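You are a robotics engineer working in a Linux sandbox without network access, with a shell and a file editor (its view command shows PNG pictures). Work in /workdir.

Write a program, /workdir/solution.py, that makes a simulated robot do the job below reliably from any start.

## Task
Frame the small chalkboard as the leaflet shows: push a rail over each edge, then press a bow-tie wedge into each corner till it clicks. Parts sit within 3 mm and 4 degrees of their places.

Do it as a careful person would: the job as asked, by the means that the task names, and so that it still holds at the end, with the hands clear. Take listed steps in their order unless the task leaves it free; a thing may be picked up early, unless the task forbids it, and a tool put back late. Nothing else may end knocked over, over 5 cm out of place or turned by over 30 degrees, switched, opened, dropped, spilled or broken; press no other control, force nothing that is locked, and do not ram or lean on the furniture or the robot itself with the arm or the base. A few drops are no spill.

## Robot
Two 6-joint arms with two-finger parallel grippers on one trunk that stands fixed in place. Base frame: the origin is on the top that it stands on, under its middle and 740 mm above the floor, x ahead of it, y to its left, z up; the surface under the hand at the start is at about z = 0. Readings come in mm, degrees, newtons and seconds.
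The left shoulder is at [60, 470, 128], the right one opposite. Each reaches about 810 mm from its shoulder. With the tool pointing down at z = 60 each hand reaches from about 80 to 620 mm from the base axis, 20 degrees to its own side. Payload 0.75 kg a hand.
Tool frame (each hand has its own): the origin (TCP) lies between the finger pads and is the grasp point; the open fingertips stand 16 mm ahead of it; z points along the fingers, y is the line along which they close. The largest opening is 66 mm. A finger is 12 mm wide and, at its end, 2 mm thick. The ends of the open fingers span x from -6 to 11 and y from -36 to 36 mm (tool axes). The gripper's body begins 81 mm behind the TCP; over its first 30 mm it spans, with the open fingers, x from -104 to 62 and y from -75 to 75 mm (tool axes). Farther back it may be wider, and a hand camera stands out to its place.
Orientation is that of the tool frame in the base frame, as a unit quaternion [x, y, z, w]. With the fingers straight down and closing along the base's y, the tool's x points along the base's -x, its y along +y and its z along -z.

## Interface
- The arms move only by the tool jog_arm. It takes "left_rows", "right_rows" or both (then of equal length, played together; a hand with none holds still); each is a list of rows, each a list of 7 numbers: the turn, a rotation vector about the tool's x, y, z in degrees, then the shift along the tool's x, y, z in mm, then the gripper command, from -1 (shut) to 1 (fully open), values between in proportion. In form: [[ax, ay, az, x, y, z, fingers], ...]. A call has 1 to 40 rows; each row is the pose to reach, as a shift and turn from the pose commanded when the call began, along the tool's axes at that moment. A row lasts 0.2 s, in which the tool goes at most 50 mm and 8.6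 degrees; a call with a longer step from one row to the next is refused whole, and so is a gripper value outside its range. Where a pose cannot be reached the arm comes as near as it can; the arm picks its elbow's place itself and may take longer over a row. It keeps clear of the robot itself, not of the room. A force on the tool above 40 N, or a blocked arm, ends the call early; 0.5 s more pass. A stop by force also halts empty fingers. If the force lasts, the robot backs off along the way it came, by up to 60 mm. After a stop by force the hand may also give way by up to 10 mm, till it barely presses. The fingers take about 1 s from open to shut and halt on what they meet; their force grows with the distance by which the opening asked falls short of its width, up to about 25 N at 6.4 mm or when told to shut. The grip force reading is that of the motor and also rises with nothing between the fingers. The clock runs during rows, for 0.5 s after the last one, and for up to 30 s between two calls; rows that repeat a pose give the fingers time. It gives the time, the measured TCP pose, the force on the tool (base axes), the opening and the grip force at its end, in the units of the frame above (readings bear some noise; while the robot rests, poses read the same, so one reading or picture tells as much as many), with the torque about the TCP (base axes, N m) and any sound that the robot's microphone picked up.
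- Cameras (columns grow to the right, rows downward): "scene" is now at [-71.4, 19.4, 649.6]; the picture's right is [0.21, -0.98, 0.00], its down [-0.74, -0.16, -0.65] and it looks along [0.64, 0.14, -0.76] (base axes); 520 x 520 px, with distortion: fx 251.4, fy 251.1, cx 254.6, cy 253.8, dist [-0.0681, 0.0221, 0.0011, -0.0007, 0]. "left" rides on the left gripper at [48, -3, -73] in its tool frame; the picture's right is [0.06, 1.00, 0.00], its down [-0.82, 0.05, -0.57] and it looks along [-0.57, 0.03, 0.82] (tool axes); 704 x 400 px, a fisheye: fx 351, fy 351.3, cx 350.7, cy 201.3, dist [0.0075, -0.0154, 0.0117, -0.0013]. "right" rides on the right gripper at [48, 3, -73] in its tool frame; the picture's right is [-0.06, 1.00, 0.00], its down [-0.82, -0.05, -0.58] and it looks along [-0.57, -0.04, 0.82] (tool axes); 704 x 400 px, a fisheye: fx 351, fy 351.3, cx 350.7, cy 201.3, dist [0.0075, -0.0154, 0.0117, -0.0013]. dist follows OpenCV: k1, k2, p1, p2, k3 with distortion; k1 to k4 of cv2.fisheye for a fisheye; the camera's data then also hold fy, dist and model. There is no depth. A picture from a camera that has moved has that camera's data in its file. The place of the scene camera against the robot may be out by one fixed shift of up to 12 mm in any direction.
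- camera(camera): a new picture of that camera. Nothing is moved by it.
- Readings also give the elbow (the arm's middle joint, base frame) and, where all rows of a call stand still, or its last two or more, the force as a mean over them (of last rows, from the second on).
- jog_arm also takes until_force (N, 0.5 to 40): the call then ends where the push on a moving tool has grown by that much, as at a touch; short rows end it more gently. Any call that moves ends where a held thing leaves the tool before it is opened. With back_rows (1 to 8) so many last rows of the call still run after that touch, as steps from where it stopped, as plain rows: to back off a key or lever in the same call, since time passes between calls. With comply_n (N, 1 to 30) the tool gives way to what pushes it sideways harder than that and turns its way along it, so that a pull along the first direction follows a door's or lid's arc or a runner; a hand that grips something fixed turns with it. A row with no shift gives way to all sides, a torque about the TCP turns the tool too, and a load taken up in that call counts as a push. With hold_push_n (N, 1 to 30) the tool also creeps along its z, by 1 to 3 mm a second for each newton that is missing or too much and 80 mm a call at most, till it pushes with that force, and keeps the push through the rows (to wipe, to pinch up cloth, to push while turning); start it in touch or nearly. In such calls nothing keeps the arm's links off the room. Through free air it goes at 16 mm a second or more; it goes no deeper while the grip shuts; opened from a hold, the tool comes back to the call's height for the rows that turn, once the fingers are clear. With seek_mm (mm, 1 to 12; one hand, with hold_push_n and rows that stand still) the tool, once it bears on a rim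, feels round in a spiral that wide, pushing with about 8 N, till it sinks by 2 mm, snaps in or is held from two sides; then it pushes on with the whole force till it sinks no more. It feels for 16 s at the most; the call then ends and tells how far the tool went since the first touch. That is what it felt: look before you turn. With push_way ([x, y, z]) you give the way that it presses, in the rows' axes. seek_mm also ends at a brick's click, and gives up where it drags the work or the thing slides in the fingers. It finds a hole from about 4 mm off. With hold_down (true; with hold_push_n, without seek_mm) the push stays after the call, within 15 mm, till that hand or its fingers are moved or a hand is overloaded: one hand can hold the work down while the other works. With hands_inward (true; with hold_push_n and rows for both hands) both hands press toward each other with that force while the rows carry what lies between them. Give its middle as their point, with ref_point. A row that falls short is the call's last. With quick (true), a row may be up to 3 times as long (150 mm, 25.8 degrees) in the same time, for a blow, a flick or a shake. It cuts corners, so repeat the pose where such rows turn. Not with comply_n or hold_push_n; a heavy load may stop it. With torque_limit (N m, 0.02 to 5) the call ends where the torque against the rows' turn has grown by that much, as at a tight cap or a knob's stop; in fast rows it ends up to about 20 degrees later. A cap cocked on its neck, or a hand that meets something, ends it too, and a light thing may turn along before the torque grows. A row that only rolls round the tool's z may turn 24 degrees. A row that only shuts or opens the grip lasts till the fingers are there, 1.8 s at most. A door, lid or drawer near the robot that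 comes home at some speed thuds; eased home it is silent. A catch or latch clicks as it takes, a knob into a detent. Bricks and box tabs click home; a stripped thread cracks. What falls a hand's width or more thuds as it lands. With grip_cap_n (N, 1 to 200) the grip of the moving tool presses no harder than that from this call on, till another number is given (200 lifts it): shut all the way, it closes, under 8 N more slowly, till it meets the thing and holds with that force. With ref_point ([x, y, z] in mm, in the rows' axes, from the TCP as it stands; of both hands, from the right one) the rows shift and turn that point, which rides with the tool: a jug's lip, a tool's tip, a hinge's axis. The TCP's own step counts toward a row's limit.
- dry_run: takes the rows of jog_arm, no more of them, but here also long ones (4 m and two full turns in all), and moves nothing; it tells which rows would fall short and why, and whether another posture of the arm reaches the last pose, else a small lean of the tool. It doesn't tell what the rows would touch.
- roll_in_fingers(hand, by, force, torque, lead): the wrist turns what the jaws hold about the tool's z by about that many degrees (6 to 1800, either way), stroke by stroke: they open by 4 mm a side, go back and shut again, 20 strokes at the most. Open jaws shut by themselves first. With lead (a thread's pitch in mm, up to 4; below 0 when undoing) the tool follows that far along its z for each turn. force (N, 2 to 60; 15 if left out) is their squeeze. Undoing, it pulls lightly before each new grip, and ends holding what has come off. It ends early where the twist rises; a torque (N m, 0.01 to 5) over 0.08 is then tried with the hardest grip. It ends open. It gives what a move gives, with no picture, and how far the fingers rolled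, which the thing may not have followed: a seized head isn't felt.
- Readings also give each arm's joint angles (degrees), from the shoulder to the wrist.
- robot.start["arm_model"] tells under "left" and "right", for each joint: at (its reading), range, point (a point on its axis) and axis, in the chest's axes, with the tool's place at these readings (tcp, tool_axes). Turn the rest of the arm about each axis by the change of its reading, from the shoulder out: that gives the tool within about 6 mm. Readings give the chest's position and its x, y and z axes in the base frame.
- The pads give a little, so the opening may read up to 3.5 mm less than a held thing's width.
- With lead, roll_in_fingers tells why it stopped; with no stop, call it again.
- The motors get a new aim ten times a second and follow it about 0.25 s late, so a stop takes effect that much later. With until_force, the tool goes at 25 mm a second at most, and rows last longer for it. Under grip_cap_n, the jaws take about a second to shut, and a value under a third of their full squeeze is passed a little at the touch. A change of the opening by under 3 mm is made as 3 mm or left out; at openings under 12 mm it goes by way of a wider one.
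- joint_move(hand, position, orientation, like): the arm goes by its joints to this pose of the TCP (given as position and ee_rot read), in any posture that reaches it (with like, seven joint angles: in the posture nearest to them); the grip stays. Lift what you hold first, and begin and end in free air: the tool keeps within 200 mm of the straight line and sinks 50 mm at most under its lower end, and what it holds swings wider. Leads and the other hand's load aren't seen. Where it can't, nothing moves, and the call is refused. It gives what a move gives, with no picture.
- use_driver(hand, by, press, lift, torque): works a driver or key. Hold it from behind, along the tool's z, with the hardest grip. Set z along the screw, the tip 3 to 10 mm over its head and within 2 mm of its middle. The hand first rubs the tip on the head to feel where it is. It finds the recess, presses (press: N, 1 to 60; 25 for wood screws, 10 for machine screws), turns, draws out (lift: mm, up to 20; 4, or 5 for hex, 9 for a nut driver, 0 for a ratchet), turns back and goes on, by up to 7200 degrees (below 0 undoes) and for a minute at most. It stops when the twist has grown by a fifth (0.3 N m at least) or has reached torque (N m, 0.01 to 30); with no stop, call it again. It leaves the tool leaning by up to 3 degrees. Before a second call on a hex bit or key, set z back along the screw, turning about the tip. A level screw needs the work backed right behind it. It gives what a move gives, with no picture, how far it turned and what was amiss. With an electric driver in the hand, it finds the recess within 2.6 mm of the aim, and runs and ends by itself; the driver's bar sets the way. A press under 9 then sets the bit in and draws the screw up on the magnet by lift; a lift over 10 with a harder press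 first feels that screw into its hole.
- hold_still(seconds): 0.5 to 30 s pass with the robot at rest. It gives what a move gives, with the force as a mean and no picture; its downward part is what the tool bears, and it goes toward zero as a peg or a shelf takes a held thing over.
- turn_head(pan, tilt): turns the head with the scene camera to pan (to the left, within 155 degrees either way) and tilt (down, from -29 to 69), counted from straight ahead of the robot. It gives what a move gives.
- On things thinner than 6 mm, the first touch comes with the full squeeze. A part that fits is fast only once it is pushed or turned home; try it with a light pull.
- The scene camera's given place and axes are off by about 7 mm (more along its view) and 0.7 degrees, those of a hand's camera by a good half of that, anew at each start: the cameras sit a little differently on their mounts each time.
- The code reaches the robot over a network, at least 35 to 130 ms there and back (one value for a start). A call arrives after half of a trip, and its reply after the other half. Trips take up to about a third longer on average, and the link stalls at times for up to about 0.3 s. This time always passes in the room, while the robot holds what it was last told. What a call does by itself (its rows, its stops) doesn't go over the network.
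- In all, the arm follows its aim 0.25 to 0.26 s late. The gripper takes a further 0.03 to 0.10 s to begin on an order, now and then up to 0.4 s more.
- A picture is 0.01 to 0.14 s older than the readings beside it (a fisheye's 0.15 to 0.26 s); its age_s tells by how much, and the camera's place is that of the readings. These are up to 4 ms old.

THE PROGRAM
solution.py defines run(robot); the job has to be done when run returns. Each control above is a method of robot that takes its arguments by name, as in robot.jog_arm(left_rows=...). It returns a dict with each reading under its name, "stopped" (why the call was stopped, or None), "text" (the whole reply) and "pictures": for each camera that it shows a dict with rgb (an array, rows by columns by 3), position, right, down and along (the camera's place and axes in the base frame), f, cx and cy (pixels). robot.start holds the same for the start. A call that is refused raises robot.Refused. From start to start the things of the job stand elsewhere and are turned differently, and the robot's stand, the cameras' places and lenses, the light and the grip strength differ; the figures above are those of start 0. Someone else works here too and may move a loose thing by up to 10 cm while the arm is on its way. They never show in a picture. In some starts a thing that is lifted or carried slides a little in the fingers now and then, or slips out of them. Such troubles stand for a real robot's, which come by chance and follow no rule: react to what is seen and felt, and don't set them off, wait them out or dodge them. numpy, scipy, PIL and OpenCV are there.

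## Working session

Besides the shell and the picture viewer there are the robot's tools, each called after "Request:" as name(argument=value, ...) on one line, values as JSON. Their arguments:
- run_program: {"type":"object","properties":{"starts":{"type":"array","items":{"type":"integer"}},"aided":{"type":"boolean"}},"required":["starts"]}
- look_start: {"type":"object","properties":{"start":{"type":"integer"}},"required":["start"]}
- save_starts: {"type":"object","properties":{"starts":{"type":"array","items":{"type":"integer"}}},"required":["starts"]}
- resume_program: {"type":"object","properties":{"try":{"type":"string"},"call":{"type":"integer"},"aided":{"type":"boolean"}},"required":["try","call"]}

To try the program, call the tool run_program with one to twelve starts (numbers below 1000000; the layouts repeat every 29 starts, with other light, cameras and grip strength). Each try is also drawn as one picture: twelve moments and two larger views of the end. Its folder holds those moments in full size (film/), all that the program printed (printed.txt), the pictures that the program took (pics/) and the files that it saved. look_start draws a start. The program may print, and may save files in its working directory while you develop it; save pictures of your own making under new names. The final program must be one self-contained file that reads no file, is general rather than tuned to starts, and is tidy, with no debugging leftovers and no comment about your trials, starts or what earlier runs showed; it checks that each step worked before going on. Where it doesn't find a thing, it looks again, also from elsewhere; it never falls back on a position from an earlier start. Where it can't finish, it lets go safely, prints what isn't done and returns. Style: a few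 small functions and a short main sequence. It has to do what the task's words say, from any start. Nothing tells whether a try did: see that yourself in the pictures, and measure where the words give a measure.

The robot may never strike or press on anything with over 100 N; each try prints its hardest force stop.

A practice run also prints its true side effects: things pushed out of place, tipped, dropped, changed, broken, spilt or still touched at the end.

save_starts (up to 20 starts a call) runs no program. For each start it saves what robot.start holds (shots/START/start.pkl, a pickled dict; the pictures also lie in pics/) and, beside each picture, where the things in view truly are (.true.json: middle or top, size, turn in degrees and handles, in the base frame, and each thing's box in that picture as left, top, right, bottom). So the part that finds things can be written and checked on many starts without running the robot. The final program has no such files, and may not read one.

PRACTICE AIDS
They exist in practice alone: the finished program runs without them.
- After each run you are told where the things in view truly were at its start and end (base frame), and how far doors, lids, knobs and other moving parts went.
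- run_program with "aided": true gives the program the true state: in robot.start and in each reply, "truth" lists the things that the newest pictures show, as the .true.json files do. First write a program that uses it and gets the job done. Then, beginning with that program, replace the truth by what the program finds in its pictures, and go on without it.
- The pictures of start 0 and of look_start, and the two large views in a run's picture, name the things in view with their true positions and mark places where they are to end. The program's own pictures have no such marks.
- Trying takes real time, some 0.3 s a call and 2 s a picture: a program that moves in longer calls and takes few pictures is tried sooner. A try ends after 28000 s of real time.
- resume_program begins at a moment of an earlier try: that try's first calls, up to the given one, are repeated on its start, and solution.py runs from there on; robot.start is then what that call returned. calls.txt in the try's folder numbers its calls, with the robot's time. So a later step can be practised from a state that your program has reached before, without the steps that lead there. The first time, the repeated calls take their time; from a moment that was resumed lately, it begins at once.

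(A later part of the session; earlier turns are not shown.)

View /workdir/dev/m1.png

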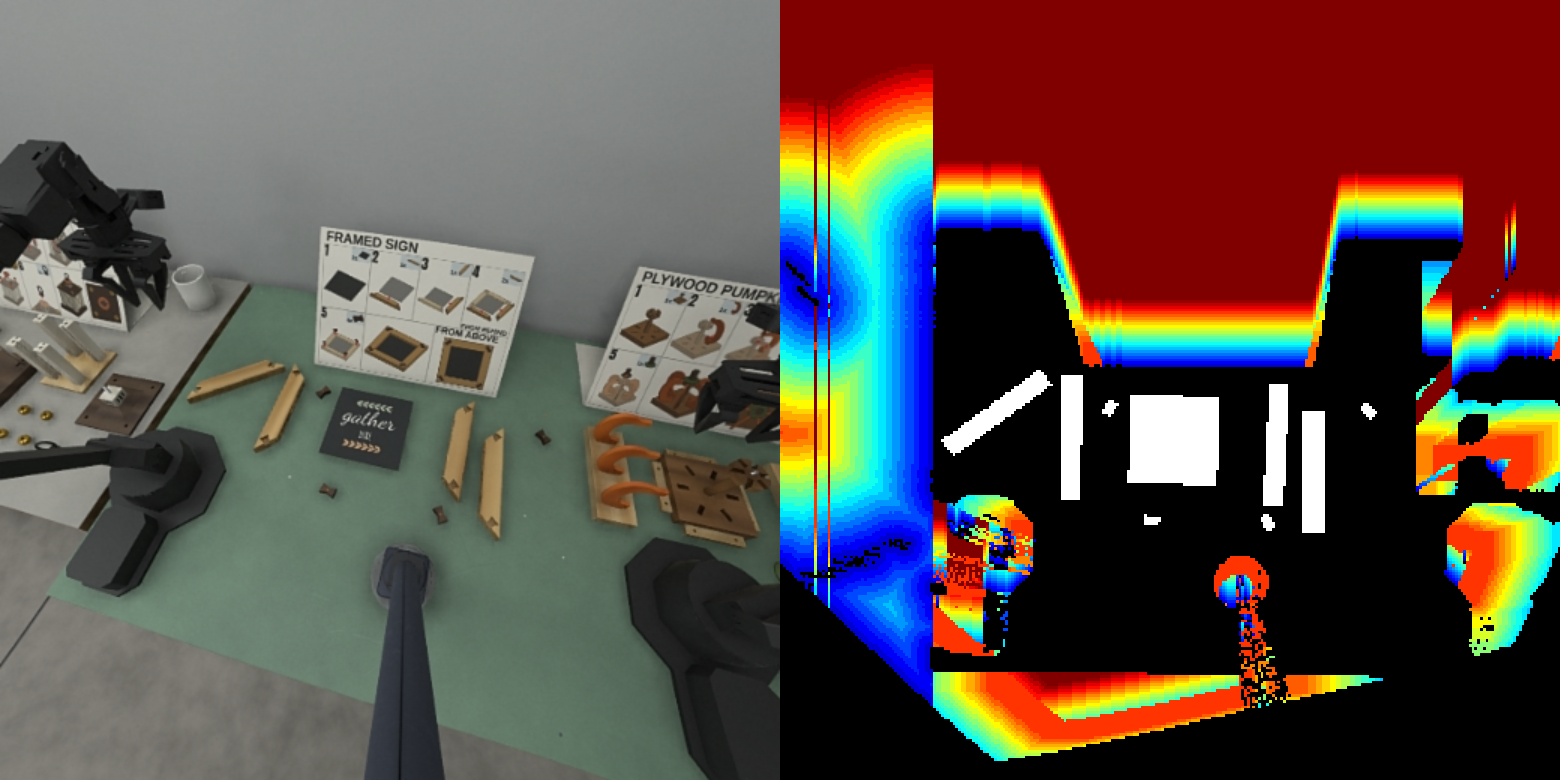

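```bash
cd /workdir; wc -l src/*; cat src/g_handling.py
```

```text
  102 src/a_geometry.py
   85 src/b_shapes.py
  176 src/c_pictures.py
  188 src/d_world.py
  277 src/e_arm.py
  155 src/f_finding.py
  248 src/g_handling.py
  157 src/h_fallen.py
  189 src/i_job.py
   45 src/j_main.py
 1622 total
# ---------------------------------------------------------------- handling a part

def hold_at(yaw, lean, height):
    """The tool's pose in a part's frame with the fingertips at a height."""
    M = tool_axes(yaw, lean)
    pad = UP * (height - 3 * M[2, 2] + 5 * abs(M[2, 0]))
    return pad - M @ (TIP - 3 * UP), M


def holds(yaws, height, dislike=0):
    """Holds at several leans, and how little each is liked."""
    return [(hold_at(yaw, lean, height), dislike + 0.2 * abs(lean))
            for yaw in yaws for lean in (0, 10, -10, 20, -20, 30, -30)]


HOLDS = {RAIL: holds((0, 180), 5), WEDGE: holds((90, 270), 4.5)}
PINCHES = holds((0, 180), 4, 3) + holds((45, 135, 225, 315), 4, 6)
WIDTH = {RAIL: 36, WEDGE: 28}
OPENING = {RAIL: 43, WEDGE: 38}


def tool_pose(pose, hold, z):
    """Where the tool is when it holds a part whose underside is at height z."""
    return on_mat(pose, z) + rz(pose[2]) @ hold[0], rz(pose[2]) @ hold[1]


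def hover(p, R):
    return p + 15 * UP - 35 * R[:, 2], R


class Load:
    """A part between the fingers."""

    def __init__(self, arm, part, axes, origin):
        self.arm, self.part, self.taken_at, self.origin = arm, part, arm.pose(), origin
        self.play, self.rocking = 0.8, 1.0
        p, R = arm.pose()
        self.R, self.t = R.T @ axes, R.T @ (origin - p)

    def hold(self):
        return -self.R.T @ self.t, self.R.T

    def pose(self):
        p, R = self.arm.pose()
        return np.append((p + R @ self.t)[:2], bearing((R @ self.R)[:, 0]))

    def points(self):
        return self.part.shape.points[::12] @ self.R.T + self.t

    def slid(self, x):
        return turn(x[3:]) @ self.R, TIP + turn(x[3:]) @ (self.t - TIP) + x[:3]

    def seen(self, x=np.zeros(6)):
        (R, t), (eye, M) = self.slid(x), self.arm.camera_in_hand()
        return self.part.shape, M.T @ R, M.T @ (t - eye)

    def measure(self, picture):
        """Finds how the part sits now: square between the fingers, where it can slide downward and rock."""
        middle, gripped = self.part.shape.middle, self.R[:, abs(self.R[1]).argmax()]
        centre = (self.t + self.R @ middle) * [1, 0, 1]
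        self.R = turn(np.degrees(np.cross(gripped, [0, np.sign(gripped[1]), 0]))) @ self.R
        self.t = centre - self.R @ middle
        down = -self.arm.pose()[1][2]
        leeway = block_diag(np.diag([self.play, 0.25, self.play])**2 + np.outer(down, down) / self.play,
                            np.diag([0.3, self.rocking, 0.3])**2)
        stayed, sank = (fit(picture, lambda x: [self.seen(x)], np.append(slide * down, np.zeros(3)), leeway, 16)
                        for slide in (0, 4))
        x, _, share, _ = sank if sank[2] > stayed[2] + 0.12 else stayed
        if share < 0.4:
            raise Trouble('a part slipped in the fingers')
        self.play, self.rocking = 0.2 if share > 0.7 else 0.8, 1.0
        self.R, self.t = self.slid(x)
        if (self.points() - TIP)[:, 2].min() > -3.5:
            raise Trouble('a part has slid to the fingertips')


def strain(arm, p, R, opening, near):
    """How awkward it is to bring the opened fingers down to a pose between the parts near it."""
    cost = arm.effort(p, R)
    if cost == np.inf:
        return cost
    fingers = p + np.array([(x, sign * (opening / 2 + y), z) for x in (-4, 12) for sign in (-1, 1)
                            for y, z in ((2, 17), (5, 10), (10, 0))]) @ R.T
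    return max(cost, arm.effort(*hover(p, R))) + sum(4 * max(0, 3 - other.distance(fingers).min()) for other in near)


def strain_at(arm, part, pose, hold, z):
    near = [other for other in arm.world.loose() if other is not part and other.distance(on_mat(pose)) < 50]
    return strain(arm, *tool_pose(pose, hold, z), OPENING[part.shape], near)


def picks(arms, part, choice):
    """(cost, arm, hold) of each way to pick a part up, best first. Holds like one that has failed cost more."""
    options = [(dislike + strain_at(arm, part, part.pose, hold, 0)
                + 15 * sum(norm(rotvec(hold[1] @ axes.T)) < 25 for axes in part.tried), arm, hold)
               for arm in arms for hold, dislike in choice]
    return sorted((option for option in options if option[0] < 150), key=lambda option: option[0])


def ways(starts, part, goals, z):
    """(cost, arm, hold, goal) of each way to take a part from one of those picks to a goal at height z."""
    return [(cost + strain_at(arm, part, goal, hold, z), arm, hold, goal)
            for cost, arm, hold in starts for goal in goals]


def free_spots(world, part):
    """Poses on the mat, clear of the frame and of all else: first those before the left arm, or between the two."""
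    places = grid_around((230, 20), 480, 32).reshape(-1, 2)
    wanted = (280, 380) if part.pose[1] > 330 else (210, 0)
    for place in sorted(places[places[:, 0] > 100], key=lambda place: norm(place - wanted)):
        for yaw in range(0, 360, 45 if part.shape is RAIL else 30):
            pose = np.append(place, yaw)
            points = part.points(pose)[::6] * [1, 1, 0] + 8 * UP
            if (not covered(points, BOARD, world.board.pose, 72).any() and world.room.clearance(points).min() > 30
                    and all(other.distance(points).min() > 25 for other in world.others(part))):
                yield pose


def detours(world, part, goals, z):
    """Ways to a free spot from which the left hand can take a part on to the goals."""
    left, choice, found = world.left, HOLDS[part.shape], []
    starts = picks([left, world.right], part, choice + PINCHES * (part.shape is WEDGE))[:24]
    later = [dislike + min([strain_at(left, part, goal, hold, z) for goal in goals] or [0]) for hold, dislike in choice]
    for spot in itertools.islice(free_spots(world, part), 150 * bool(starts)):
        onward = min(cost + strain_at(left, part, spot, hold, 0) for cost, (hold, _) in zip(later, choice))
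        if onward < min(later) + 8:
            found += [(cost + onward + 12, *way) for cost, *way in ways(starts, part, [spot], 0)]
        if found and min(way[0] for way in found) < starts[0][0] + min(later) + 14:
            break
    return found


def easiest(options, part, z, limit):
    """The arm, hold and goal of the cheapest way that keeps the robot clear of itself, or None."""
    refused = []
    for cost, arm, hold, goal in sorted(options, key=lambda way: way[0]):
        if cost < limit and (arm, id(hold)) not in refused:
            if not use(arm).can_reach(*tool_pose(part.pose, hold, 0)):
                refused.append((arm, id(hold)))
            elif arm.can_reach(*tool_pose(goal, hold, z)):
                return arm, hold, goal


def best_hold(arm, shape, pose, offset):
    """The least awkward hold, moved by an offset, on a part that stays where it is."""
    options = [((t + offset, M), dislike) for (t, M), dislike in HOLDS[shape]]
    for hold, _ in sorted(options, key=lambda o: strain(arm, *tool_pose(pose, o[0], 0), 0, []) + o[1]):
        if arm.effort(*tool_pose(pose, hold, 0)) < 150 and arm.can_reach(*tool_pose(pose, hold, 0)):
            return hold
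    raise Trouble('the frame is out of reach')


def go_over(arm, part, hold, wider=0):
    """Brings the open hand over a part; tells whether that lies as it was thought to."""
    use(arm).travel(*hover(*tool_pose(part.pose, hold, 0)))
    arm.open_to(OPENING[part.shape] + wider)
    return look(arm, part)


def clasp(arm, width, slack=3):
    arm.open_to(0)
    if abs(arm.width - width + 1) > slack:
        raise Trouble('the fingers missed a part')


def grasp(arm, p, R, width, slack=3):
    arm.reach(p + 20 * UP, R, within=1.8)
    for _ in range(3):
        arm.move((p, R), step=5, until_force=18)
        if arm.reply['stopped'] or arm.pose()[0][2] < p[2] + 1.5:
            break
    if norm(arm.pose()[0] - p) > 4:
        raise Trouble('the fingers met something beside a part')
    arm.ease()
    clasp(arm, width, slack)


def take(arm, part, axes, origin):
    """Lifts the part that the fingers have closed on. It counts as astray till it is seen to lie well again."""
    arm.load, arm.world.stray = Load(arm, part, axes, origin), part
    arm.world.parts = arm.world.others(part)
    lift(arm)


def lift(arm):
    p, R = arm.pose()
    arm.move((p + 15 * UP, R), hover(p, R), step=10)


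def carry(arm, goal, z):
    """Brings what the hand holds over a goal and sees how it sits in the fingers."""
    arm.travel(*hover(*tool_pose(goal, arm.load.hold(), z)))
    picture = arm.picture()
    arm.load.measure(picture)
    return picture


def release(arm, z=0.0):
    """Opens the fingers and takes the hand up."""
    part = arm.load.part
    part.put(arm.load.pose(), 1.5)
    arm.open_to(arm.width + 6)
    part.z, arm.load = z, None
    arm.world.allow_shift(0.7)
    lift(arm)


def set_down(arm, p, R):
    arm.reach(p + 27 * UP, R, within=2)
    arm.move((p - UP, R), step=5, until_force=18)
    if arm.pose()[0][2] > p[2] + 8:
        raise Trouble('something is in the way of a part')
    release(arm)


def fetch(world, part, goals, z, arms):
    """Picks a part up for one of the goals, first moving it to a free spot if need be.

    Gives the arm and the goal. Without goals the part is only moved out of the way."""
    for _ in range(8):
        direct = ways(picks(arms, part, HOLDS[part.shape]), part, goals, z)
        way = easiest(direct, part, z, 14) or easiest(direct + detours(world, part, goals, z), part, z, 150)
        if not way:
            raise Trouble('a part is out of reach')
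        arm, hold, goal = way
        # A wedge may turn between fingers that do not take it by its ends.
        pinched = any(hold is pinch for pinch, _ in PINCHES)
        if not go_over(arm, part, hold, 6 * pinched):
            continue
        part.tried.append(hold[1])
        grasp(arm, *tool_pose(part.pose, hold, 0), *((23, 13) if pinched else (WIDTH[part.shape], 3)))
        part.tried = []
        take(arm, part, rz(part.pose[2]), on_mat(part.pose))
        if not pinched:
            arm.load.measure(arm.picture())
        if any(goal is final for final in goals):
            return arm, goal
        if pinched:
            arm.travel(*hover(*tool_pose(goal, hold, 0)))
        else:
            carry(arm, goal, 0)
        set_down(arm, *tool_pose(goal, arm.load.hold(), 0))
        look(arm, part)
        if not goals:
            return None
    raise Trouble('a part could not be picked up')
```

```bash
cd /workdir; cat src/h_fallen.py src/i_job.py src/j_main.py; cat dev/t74.py
```

```text
# ---------------------------------------------------------------- parts that have fallen

def cover(shape, R, t, grid, views):
    """How much of its own colour, less all else, a shape with its middle at t covers in some views of the mat."""
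    corners, cell, total = (shape.pieces - shape.middle) @ R.T + t, grid[0, 1, 0] - grid[0, 0, 0], 0
    for eye, colour in views:
        shadows = (eye + (corners - eye) * eye[2] / (eye[2] - corners[..., 2:]))[..., :2]
        mask = np.zeros(colour.shape, np.uint8)
        for shadow in np.int32((shadows - grid[0, 0]) * 16 / cell):
            cv2.fillConvexPoly(mask, cv2.convexHull(shadow), 1, shift=4)
        total += cv2.mean(colour, mask)[0] * cv2.countNonZero(mask) * cell**2
    return total / len(views)


def first_guesses(shape, pictures, centre):
    """Axes and middles of a shape lying on each of its faces where its colour shows near centre."""
    if shape is RAIL:
        _, pose = max((next(search(picture, RAIL, centre, 140)) for picture in pictures), key=lambda match: match[0])
        return [(rz(pose[2] + yaw) @ rx(roll), on_mat(pose, 14)) for yaw in (0, 180) for roll in (0, 90, -90)]
    grid = grid_around(centre, 110, 2)
    blobs = {z: np.mean([cv2.blur(np.nan_to_num(picture.from_above(shape.material, grid, z)), (7, 7))
                         for picture in pictures], 0) for z in (8, 16, 24, 32)}
    z = max(blobs, key=lambda z: blobs[z].max())
    t = on_mat(grid.reshape(-1, 2)[blobs[z].argmax()], z)
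    return [(rz(yaw) @ rest, t) for rest in (np.eye(3), rx(90), ry(90)) for yaw in range(0, 180, 30)]


def match_freely(shape, pictures, centre):
    """The axes and middle of a shape that may lie any way up near centre, or None."""
    size, rng = norm(shape.pieces).max(), np.random.default_rng(0)
    guesses = [(0, R, t) for R, t in first_guesses(shape, pictures, centre)]
    grid = grid_around(guesses[0][2], size + 45, 0.4 + size / 200)
    views = [(picture.p, np.nan_to_num(picture.from_above(shape.material, grid, 0) - 0.5)) for picture in pictures]
    for keep, steps, spread in (6, 120, 1), (3, 300, 0.5), (1, 600, 0.2):
        for k, (best, R, t) in enumerate(guesses):
            for _ in range(steps):
                step = spread * rng.standard_cauchy(6).clip(-6, 6) * (rng.random(6) < 0.4)
                guess = R @ turn(step[:3] * [6, 100 / size, 100 / size]), t + R @ (1.5 * step[3:])
                score = cover(shape, *guess, grid, views)
                if score > best and guess[1][2] < 45:
                    best, (R, t) = score, guess
            guesses[k] = best, R, t
        guesses = sorted(guesses, key=lambda guess: -guess[0])[:keep]
    score, R, t = guesses[0]
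    return (R, t) if score > 0.2 * cv2.contourArea(np.float32(shape.footprint)) else None


def pockets_seen(picture, R, t):
    """Whether the top of a rail with these axes and this middle has the pockets."""
    def placed(x):
        M = R @ turn(x[3:])
        return [(RAIL, picture.R.T @ M, picture.R.T @ (t + x[:3] - M @ RAIL.middle - picture.p))]

    return fit(picture, placed, np.zeros(6), np.diag([4, 4, 4, 15, 2, 2])**2, 16)[3] > 0.38


def right_way_up(shape, pictures, R, t):
    """A part has the same outline when it is turned over; the marks on its top tell which way it lies."""
    def votes(M):
        marked = pockets_seen if shape is RAIL else stud_seen
        return sum(2 * marked(picture, M, t) - 1 for picture in pictures
                   if M[:, 2] @ (picture.p - t) > 0.3 * norm(picture.p - t))

    return max(R, R @ ry(180), key=lambda M: (votes(M), M[2, 2]))


def locate(arm, part):
    """Looks from three sides for a part that has fallen near its last place; gives its axes and origin, or None."""
    world, target, pictures = arm.world, on_mat(part.pose, 15), []
    arm.open_to(66)
    for lean, side in itertools.product((8, 28), (0, 100, -100, 50, -50, 150, -150)):
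        picture = view(arm, target, facing(arm, target) + side, lean, 210 if part.shape is WEDGE else 280)
        if picture:
            arm.measure(picture, 16)
            for other in world.parts:
                if other.shape is part.shape:
                    picture.hide((other.points() - picture.p) @ picture.R, 2)
            pictures.append(picture)
        if len(pictures) == 3:
            break
    found = len(pictures) > 1 and match_freely(part.shape, pictures, target)
    if found:
        R = right_way_up(part.shape, pictures, *found)
        return R, found[1] - R @ part.shape.middle


def grips(shape, R, origin):
    """Tool poses and widths for taking a part by its middle, however it lies."""
    widths = {1: 36, 2: 22} if shape is RAIL else {0: 28, 1: 13}
    for (axis, width), sign, lean in itertools.product(widths.items(), (1, -1), (0, 16, -16, 32, -32)):
        across = sign * R[:, axis]
        if abs(across[2]) < 0.65:
            M = rz(bearing(across) - 90) @ rx(np.degrees(np.arcsin(across[2]))) @ tool_axes(0, lean)
            yield origin + R @ shape.middle - M @ (TIP - 2.5 * UP), M, width


def puts(arm, part, t, M, spots):
    """The best few (cost, tool pose) for laying a part down that is held at (t, M) in its own frame."""
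    tilts = [about(angle) for about in (rx, ry) for angle in range(-180, 180, 5)]
    tilt = max(tilts, key=lambda tilt: ((tilt @ M)[2, 2] < -0.82, tilt[2, 2]))
    hold = tilt @ t - (part.shape.points @ tilt.T)[:, 2].min() * UP, tilt @ M
    left_over, options = np.degrees(np.arccos(tilt[2, 2])), []
    for spot in spots:
        put = tool_pose(spot, hold, 0)
        radial = abs(np.sin(np.radians(bearing(put[1][:, 1]) - facing(arm, spot))))
        options.append((arm.effort(*put) + 0.5 * left_over + 5 * radial * (left_over > 45), put))
    return sorted(options, key=lambda option: option[0])[:3]


def lay_flat(arm, part, axes, origin):
    """Takes a part that lies askew to a free spot, and rights it as far as the wrist can."""
    spots = list(itertools.islice(free_spots(arm.world, part), 48))
    options = [(cost + strain(arm, p, R, width + 9, arm.world.parts) + 3 * (width < 20), p, R, width, put)
               for p, R, width in grips(part.shape, axes, origin)
               for cost, put in puts(arm, part, axes.T @ (p - origin), axes.T @ R, spots)]
    for cost, p, R, width, put in sorted(options, key=lambda option: option[0]):
        if cost < 150 and arm.can_reach(p, R) and arm.can_reach(*put):
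            arm.travel(*hover(p, R))
            arm.open_to(width + 11)
            grasp(arm, p, R, width)
            take(arm, part, axes, origin)
            arm.travel(*hover(*put))
            return set_down(arm, *put)
    raise Trouble('a fallen part is out of reach')


def recover(world):
    """Finds the part that is astray and lays it flat on the mat, unless it sits in a socket."""
    part = world.stray
    world.wedges = {corner: wedge for corner, wedge in world.wedges.items() if wedge is not part}
    for _ in range(6):
        world.parts, part.z = world.others(part), 0.0
        world.allow_shift(2)
        for arm in [world.left, world.right][::1 if part.pose[1] > -30 else -1]:
            found = locate(use(arm), part)
            if found:
                break
        else:
            world.stray = None
            world.phantoms.append(part)
            return
        axes, origin = found
        pose = np.append((origin + axes @ part.shape.middle)[:2], bearing(axes[:, 0]))
        sockets = [c for c in world.rails if len(world.rails) == 4 and norm((pose - world.socket(c))[:2]) < 3.5]
        # A part with nothing to lean on cannot lie at a slant.
        alone = all(other.distance(part.points(pose)).min() > 5 for other in world.parts)
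        flat = axes[2, 2] > 0.8 if alone else axes[2, 2] > 0.975 and origin[2] < (RAIL_TOP - 2 if sockets else 3.5)
        if flat and (sockets or not part.missed):
            part.put(pose, 3)
            part.z, world.stray = SOCKET_FLOOR * bool(sockets), None
            world.wedges.update({corner: part for corner in sockets})
            return
        lay_flat(arm, part, axes, origin)
        part.missed = False
    raise Trouble('a fallen part could not be laid flat')


# ---------------------------------------------------------------- the job

EDGES = (270, 0, 90, 180)
HEAD_VIEWS = [(0, 55), (25, 55), (-25, 55), (0, 42)]
STANDOFF = 14
OVER_BOARD = 7.5
RAIL_TOP, SOCKET_FLOOR, WEDGE_TOP, CHAMFER = 22, 13, 27, 1.4


def steer(world, rail, along, goal):
    """Grips a rail above the board's level, that far from its middle, and slides it to the pose goal()."""
    arm = use(world.left)
    hold = best_hold(arm, RAIL, rail.pose, [along, 0, OVER_BOARD])
    rail.put(rail.pose, 1.5)
    go_over(arm, rail, hold)
    grasp(arm, *tool_pose(rail.pose, hold, 0), WIDTH[RAIL])
    load, beyond = Load(arm, rail, rz(rail.pose[2]), on_mat(rail.pose)), [-2, 1, 4]
    for _ in range(6):
        world.allow_shift(0.4)
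        rail.put(load.pose(), 0.7)
        seen = arm.measure(arm.picture(), 6, rail)
        load = Load(arm, rail, rz(rail.pose[2]), on_mat(rail.pose))
        if not seen or misfit(rail, goal()) < 0.7:
            break
        if misfit(rail, goal()) < 4.5:
            arm.nudge(load.t, wrap(goal() - rail.pose))
        elif beyond:
            arm.move(tool_pose(shifted(goal(), 0, beyond.pop(0)), load.hold(), -0.5), step=2, until_force=20)
            # Gripping anew takes the arm's weight off the rail.
            arm.ease()
            arm.open_to(OPENING[RAIL])
            clasp(arm, WIDTH[RAIL])
    rail.put(load.pose(), 0.7)
    world.allow_shift(0.5)
    arm.ease()
    arm.open_to(OPENING[RAIL])
    lift(arm)
    look(arm, rail)


def lay_rail(world, edge):
    """Lays a rail before an edge of the board, unless one is there already."""
    survey(world)
    if edge in world.rails:
        return world.rails[edge]
    place = world.home(edge, STANDOFF)
    in_the_way = [part for part in world.loose() if covered(part.points(), RAIL, place, 18).any()]
    rail = min(world.loose(RAIL), key=lambda part: (part not in in_the_way, part.pose[1]))
    for part in in_the_way:
        if part is not rail:
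            fetch(world, part, [], 0, [])
    arm, _ = fetch(world, rail, [place], 0, [world.left, world.right])
    world.allow_shift(1)
    arm.measure(carry(arm, place, 0), 10)
    set_down(arm, *tool_pose(world.home(edge, STANDOFF), arm.load.hold(), 0))
    look(arm, rail)
    return rail


def fit_rail(world, edge):
    if edge not in world.rails:
        world.rails[edge] = lay_rail(world, edge)
    steer(world, world.rails[edge], 0, lambda: world.home(edge))
    if misfit(world.rails[edge], world.home(edge)) > 3:
        raise Trouble('a rail did not go over its edge')


def trued(world, corner):
    """The poses in which the two rails of a corner would meet. A rail that has a wedge can only pivot."""
    nominal = shifted(world.home(corner), 90, 2)
    offs = np.array([relative(pocket, nominal)[:2] for pocket in world.pockets(corner)])
    wedged = [(corner + side) % 360 in world.wedges for side in (-90, 90)]
    target = [offs[k, k] if wedged[k] else min(offs[:, k], key=abs) for k in (0, 1)]
    (_, y), (x, _) = target - offs
    one, other = world.meeting(corner)
    moved = rz(nominal[2]) @ [*target, 0]
    return (shifted(one.pose, 0, y / 2, np.degrees(y / 180)) if wedged[0] else world.home(corner) + moved,
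            shifted(other.pose, 0, -x / 2, np.degrees(x / 180)) if wedged[1] else world.home(corner + 90) + moved)


def mismatch(world, corner):
    """How badly the two halves of a socket fit each other; a wedge goes in easily up to 1."""
    gap, step, _ = relative(*world.pockets(corner))
    return max(abs(gap) / 1.8, abs(step) / 0.95)


def close_corner(world, corner):
    """Looks at a socket from close by, and moves its rails till the halves meet."""
    arm, rails = use(world.left), world.meeting(corner)
    for _ in range(4):
        socket = world.socket(corner)
        arm.travel(*hover(*tool_pose(socket, best_hold(arm, WEDGE, socket, RAIL_TOP * UP), 0)))
        arm.open_to(OPENING[WEDGE])
        seen = arm.measure_socket(arm.picture(), corner)
        world.centre_board()
        if seen and mismatch(world, corner) < 1:
            return
        if seen:
            k = np.argmax([misfit(rail, goal) for rail, goal in zip(rails, trued(world, corner))])
            steer(world, rails[k], -58 if k else 58, lambda: trued(world, corner)[k])
        else:
            for rail in rails:
                go_over(arm, rail, best_hold(arm, RAIL, rail.pose, OVER_BOARD * UP))


def sink(arm, point, target):
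    """Lowers a point of the hand gently through a target in a socket; tells how far below that it got."""
    def below():
        return target[2] - arm.place(point)[2]

    stirs = 4
    arm.line_up(point, target, 0.35)
    for _ in arm.bow(0.2, 34):
        if below() < -6.5:
            arm.line_up(point, target, 0.45)
        if stirs and arm.force[2] > 5 and -2.5 < below() < 2.5:
            arm.stir()
            stirs -= 1
        if below() > 4 or arm.force[2] > (10 if stirs and below() < 2.5 else 5):
            break
    arm.poise()
    return below()


def insert(arm, corner, goal):
    """Sets the wedge in the hand into a socket. Where it stops on the rim, it aims anew by the rim's height."""
    world, load = arm.world, arm.load
    stops = world.rim_depths.setdefault(corner, [])
    for aside in 0, 0, 0.7, -0.7, 0:
        if not arm.measure_socket(carry(arm, goal, RAIL_TOP), corner) or mismatch(world, corner) > 2:
            raise Trouble('the rails do not meet in a corner')
        socket = world.socket(corner)
        goal = shifted(socket, 0, aside, 180 * (abs(wrap(goal[2] - socket[2])) > 90))
        # The camera looks at a slant, so a socket that lies lower than it seems is also farther off.
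        sight = arm.place(load.t) - arm.camera()[0]
        goal[:2] += np.clip(np.mean(stops) + 0.3 if stops else 0, -2, 1) * sight[:2] / norm(sight)
        arm.reach(*tool_pose(goal, load.hold(), RAIL_TOP + 10), within=3)
        depth = sink(arm, load.t, on_mat(goal, RAIL_TOP - CHAMFER))
        if depth > max(2.2 - 0.25 * len(stops), 1.2):
            return release(arm, SOCKET_FLOOR)
        stops.append(depth)
        load.rocking = 4
        lift(arm)
    raise Trouble('a wedge does not go into its socket')


def press(world, corner):
    """Presses a wedge down with a fingertip on each half, harder and harder; tells whether it has clicked."""
    arm, wedge = use(world.left), world.wedges[corner]
    hold = best_hold(arm, WEDGE, wedge.pose, wedge.z * UP)
    go_over(arm, wedge, hold)
    socket, R = world.socket(corner), tool_pose(wedge.pose, hold, 0)[1]
    # Under load the fingertips creep away from the shoulder.
    top = on_mat(socket, WEDGE_TOP) - 0.7 * rz(facing(arm, socket))[:, 0]
    lowest = TIP - [np.clip(30 * R[2, 0], -5, 5), 0, 0]
    arm.open_to(13)
    arm.reach(top + 9 * UP - R @ lowest, R, within=3)
    arm.line_up(lowest, top, 0.8)
    for _ in arm.bow(0.3, 40):
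        proud = arm.place(lowest)[2] - WEDGE_TOP
        if 8 < arm.force[2] < 20 and proud > 0.7:
            arm.stir()
        if world.clicks >= len(world.wedges) or arm.force[2] > 20 and proud > 3:
            break
    arm.ease()
    lift(arm)
    world.allow_shift(1)
    wedge.put(wedge.pose, 1)
    return world.clicks >= len(world.wedges)


def fit_wedge(world, corner):
    for edge in EDGES:
        wedged = edge in world.wedges or (edge - 90) % 360 in world.wedges
        if edge not in world.rails or not wedged and misfit(world.rails[edge], world.home(edge)) > 7:
            fit_rail(world, edge)
    if corner not in world.wedges:
        close_corner(world, corner)
        survey(world)
        socket = world.socket(corner)
        wedge = min(world.loose(WEDGE), key=lambda part: norm(part.pose[:2] - [330, 330]))
        arm, goal = fetch(world, wedge, [socket, socket + [0, 0, 180]], RAIL_TOP - 6, [world.left])
        insert(arm, corner, goal)
        world.wedges[corner] = wedge
    if not (press(world, corner) or press(world, corner)):
        world.stray = world.wedges[corner]
        raise Trouble('a wedge did not click')


def let_go(arm):
    """Puts back what the hand still holds and takes the hand away."""
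    if arm.load:
        with contextlib.suppress(Trouble):
            if arm.holding:
                lift(arm)
                p, R = arm.load.taken_at
                p = p + (arm.load.origin - R @ arm.load.t - p) * UP
                arm.travel(*hover(p, R))
                set_down(arm, p, R)
    if arm.load:
        arm.load.part.put(arm.load.pose(), 5)
        arm.load = None
    if arm.width < 40:
        arm.open_to(arm.width + 5)
    arm.park()


def attempt(world, step, *arguments):
    """Does a step; after trouble it lets go, finds what went astray and begins the step again."""
    for tries_left in range(11, -1, -1):
        try:
            if world.stray:
                recover(world)
            return step(world, *arguments)
        except (Trouble, world.robot.Refused):
            let_go(world.right)
            let_go(world.left)
            if not tries_left:
                raise


def run(robot):
    world = World(robot)
    steps = [('find the board', find_board)]
    steps += [(f'push on rail {k + 1}', fit_rail, edge) for k, edge in enumerate(EDGES)]
    steps += [(f'press in wedge {k + 1}', fit_wedge, corner) for k, corner in enumerate(EDGES)]
    try:
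        while steps:
            attempt(world, *steps[0][1:])
            steps.pop(0)
        world.left.park()
        print('The chalkboard is framed.')
    except (Trouble, robot.Refused) as trouble:
        print(f'Gave up: {trouble}. Not done: ' + ', '.join(step[0] for step in steps))
from lib import *
W=unsnap('/workdir/runs/066_start67/24.snap')
f=sorted(glob.glob('/workdir/runs/066_start67/pics/*_scene.png'))[-1]
P=Picture(load(f)); W.head.stated=P.p,P.R; P.p,P.R=W.head.camera()
for sh,pose in [(RAIL,(243,-61,357)),(RAIL,(192,-127,0)),(RAIL,(255,308,180)),(RAIL,(300,443,306)),(WEDGE,(102.8,-45,30)),(WEDGE,(303,-226,48)),(WEDGE,(309,239,144)),(WEDGE,(105,164,84))]: part=Part(W,sh,np.array(pose,float))
W.room=Room(P,W.parts)
pk=picks([W.left,W.right],part,HOLDS[WEDGE]+PINCHES); print(len(pk),[(round(c),a.name) for c,a,h in pk[:10]])
print([round(W.left.effort(*tool_pose(part.pose,h,0)),0) for h,_ in HOLDS[WEDGE]])
sp=list(itertools.islice(free_spots(W,part),150)); print(len(sp),sp[0],sp[-1])
print([round(min(strain_at(W.left,part,s,h,0) for h,_ in HOLDS[WEDGE])) if np.isfinite(min(strain_at(W.left,part,s,h,0) for h,_ in HOLDS[WEDGE])) else 'inf' for s in sp[::6]])
print(sorted({tuple(s[:2]) for s in sp}))
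h=(W.room.free<0).sum(0)*10; im=cv2.applyColorMap(np.uint8(h.clip(0,255)),cv2.COLORMAP_JET); im[h==0]=0
g=W.room.grid
for p in W.parts: im[covered(g,p.shape,p.pose,0)]=255
im=cv2.resize(im.transpose(1,0,2)[::-1,::-1].copy(),(780,780),interpolation=cv2.INTER_NEAREST)
cv2.imwrite('m1.png',np.hstack([cv2.resize(cv2.imread(f),(780,780)),im]))
```

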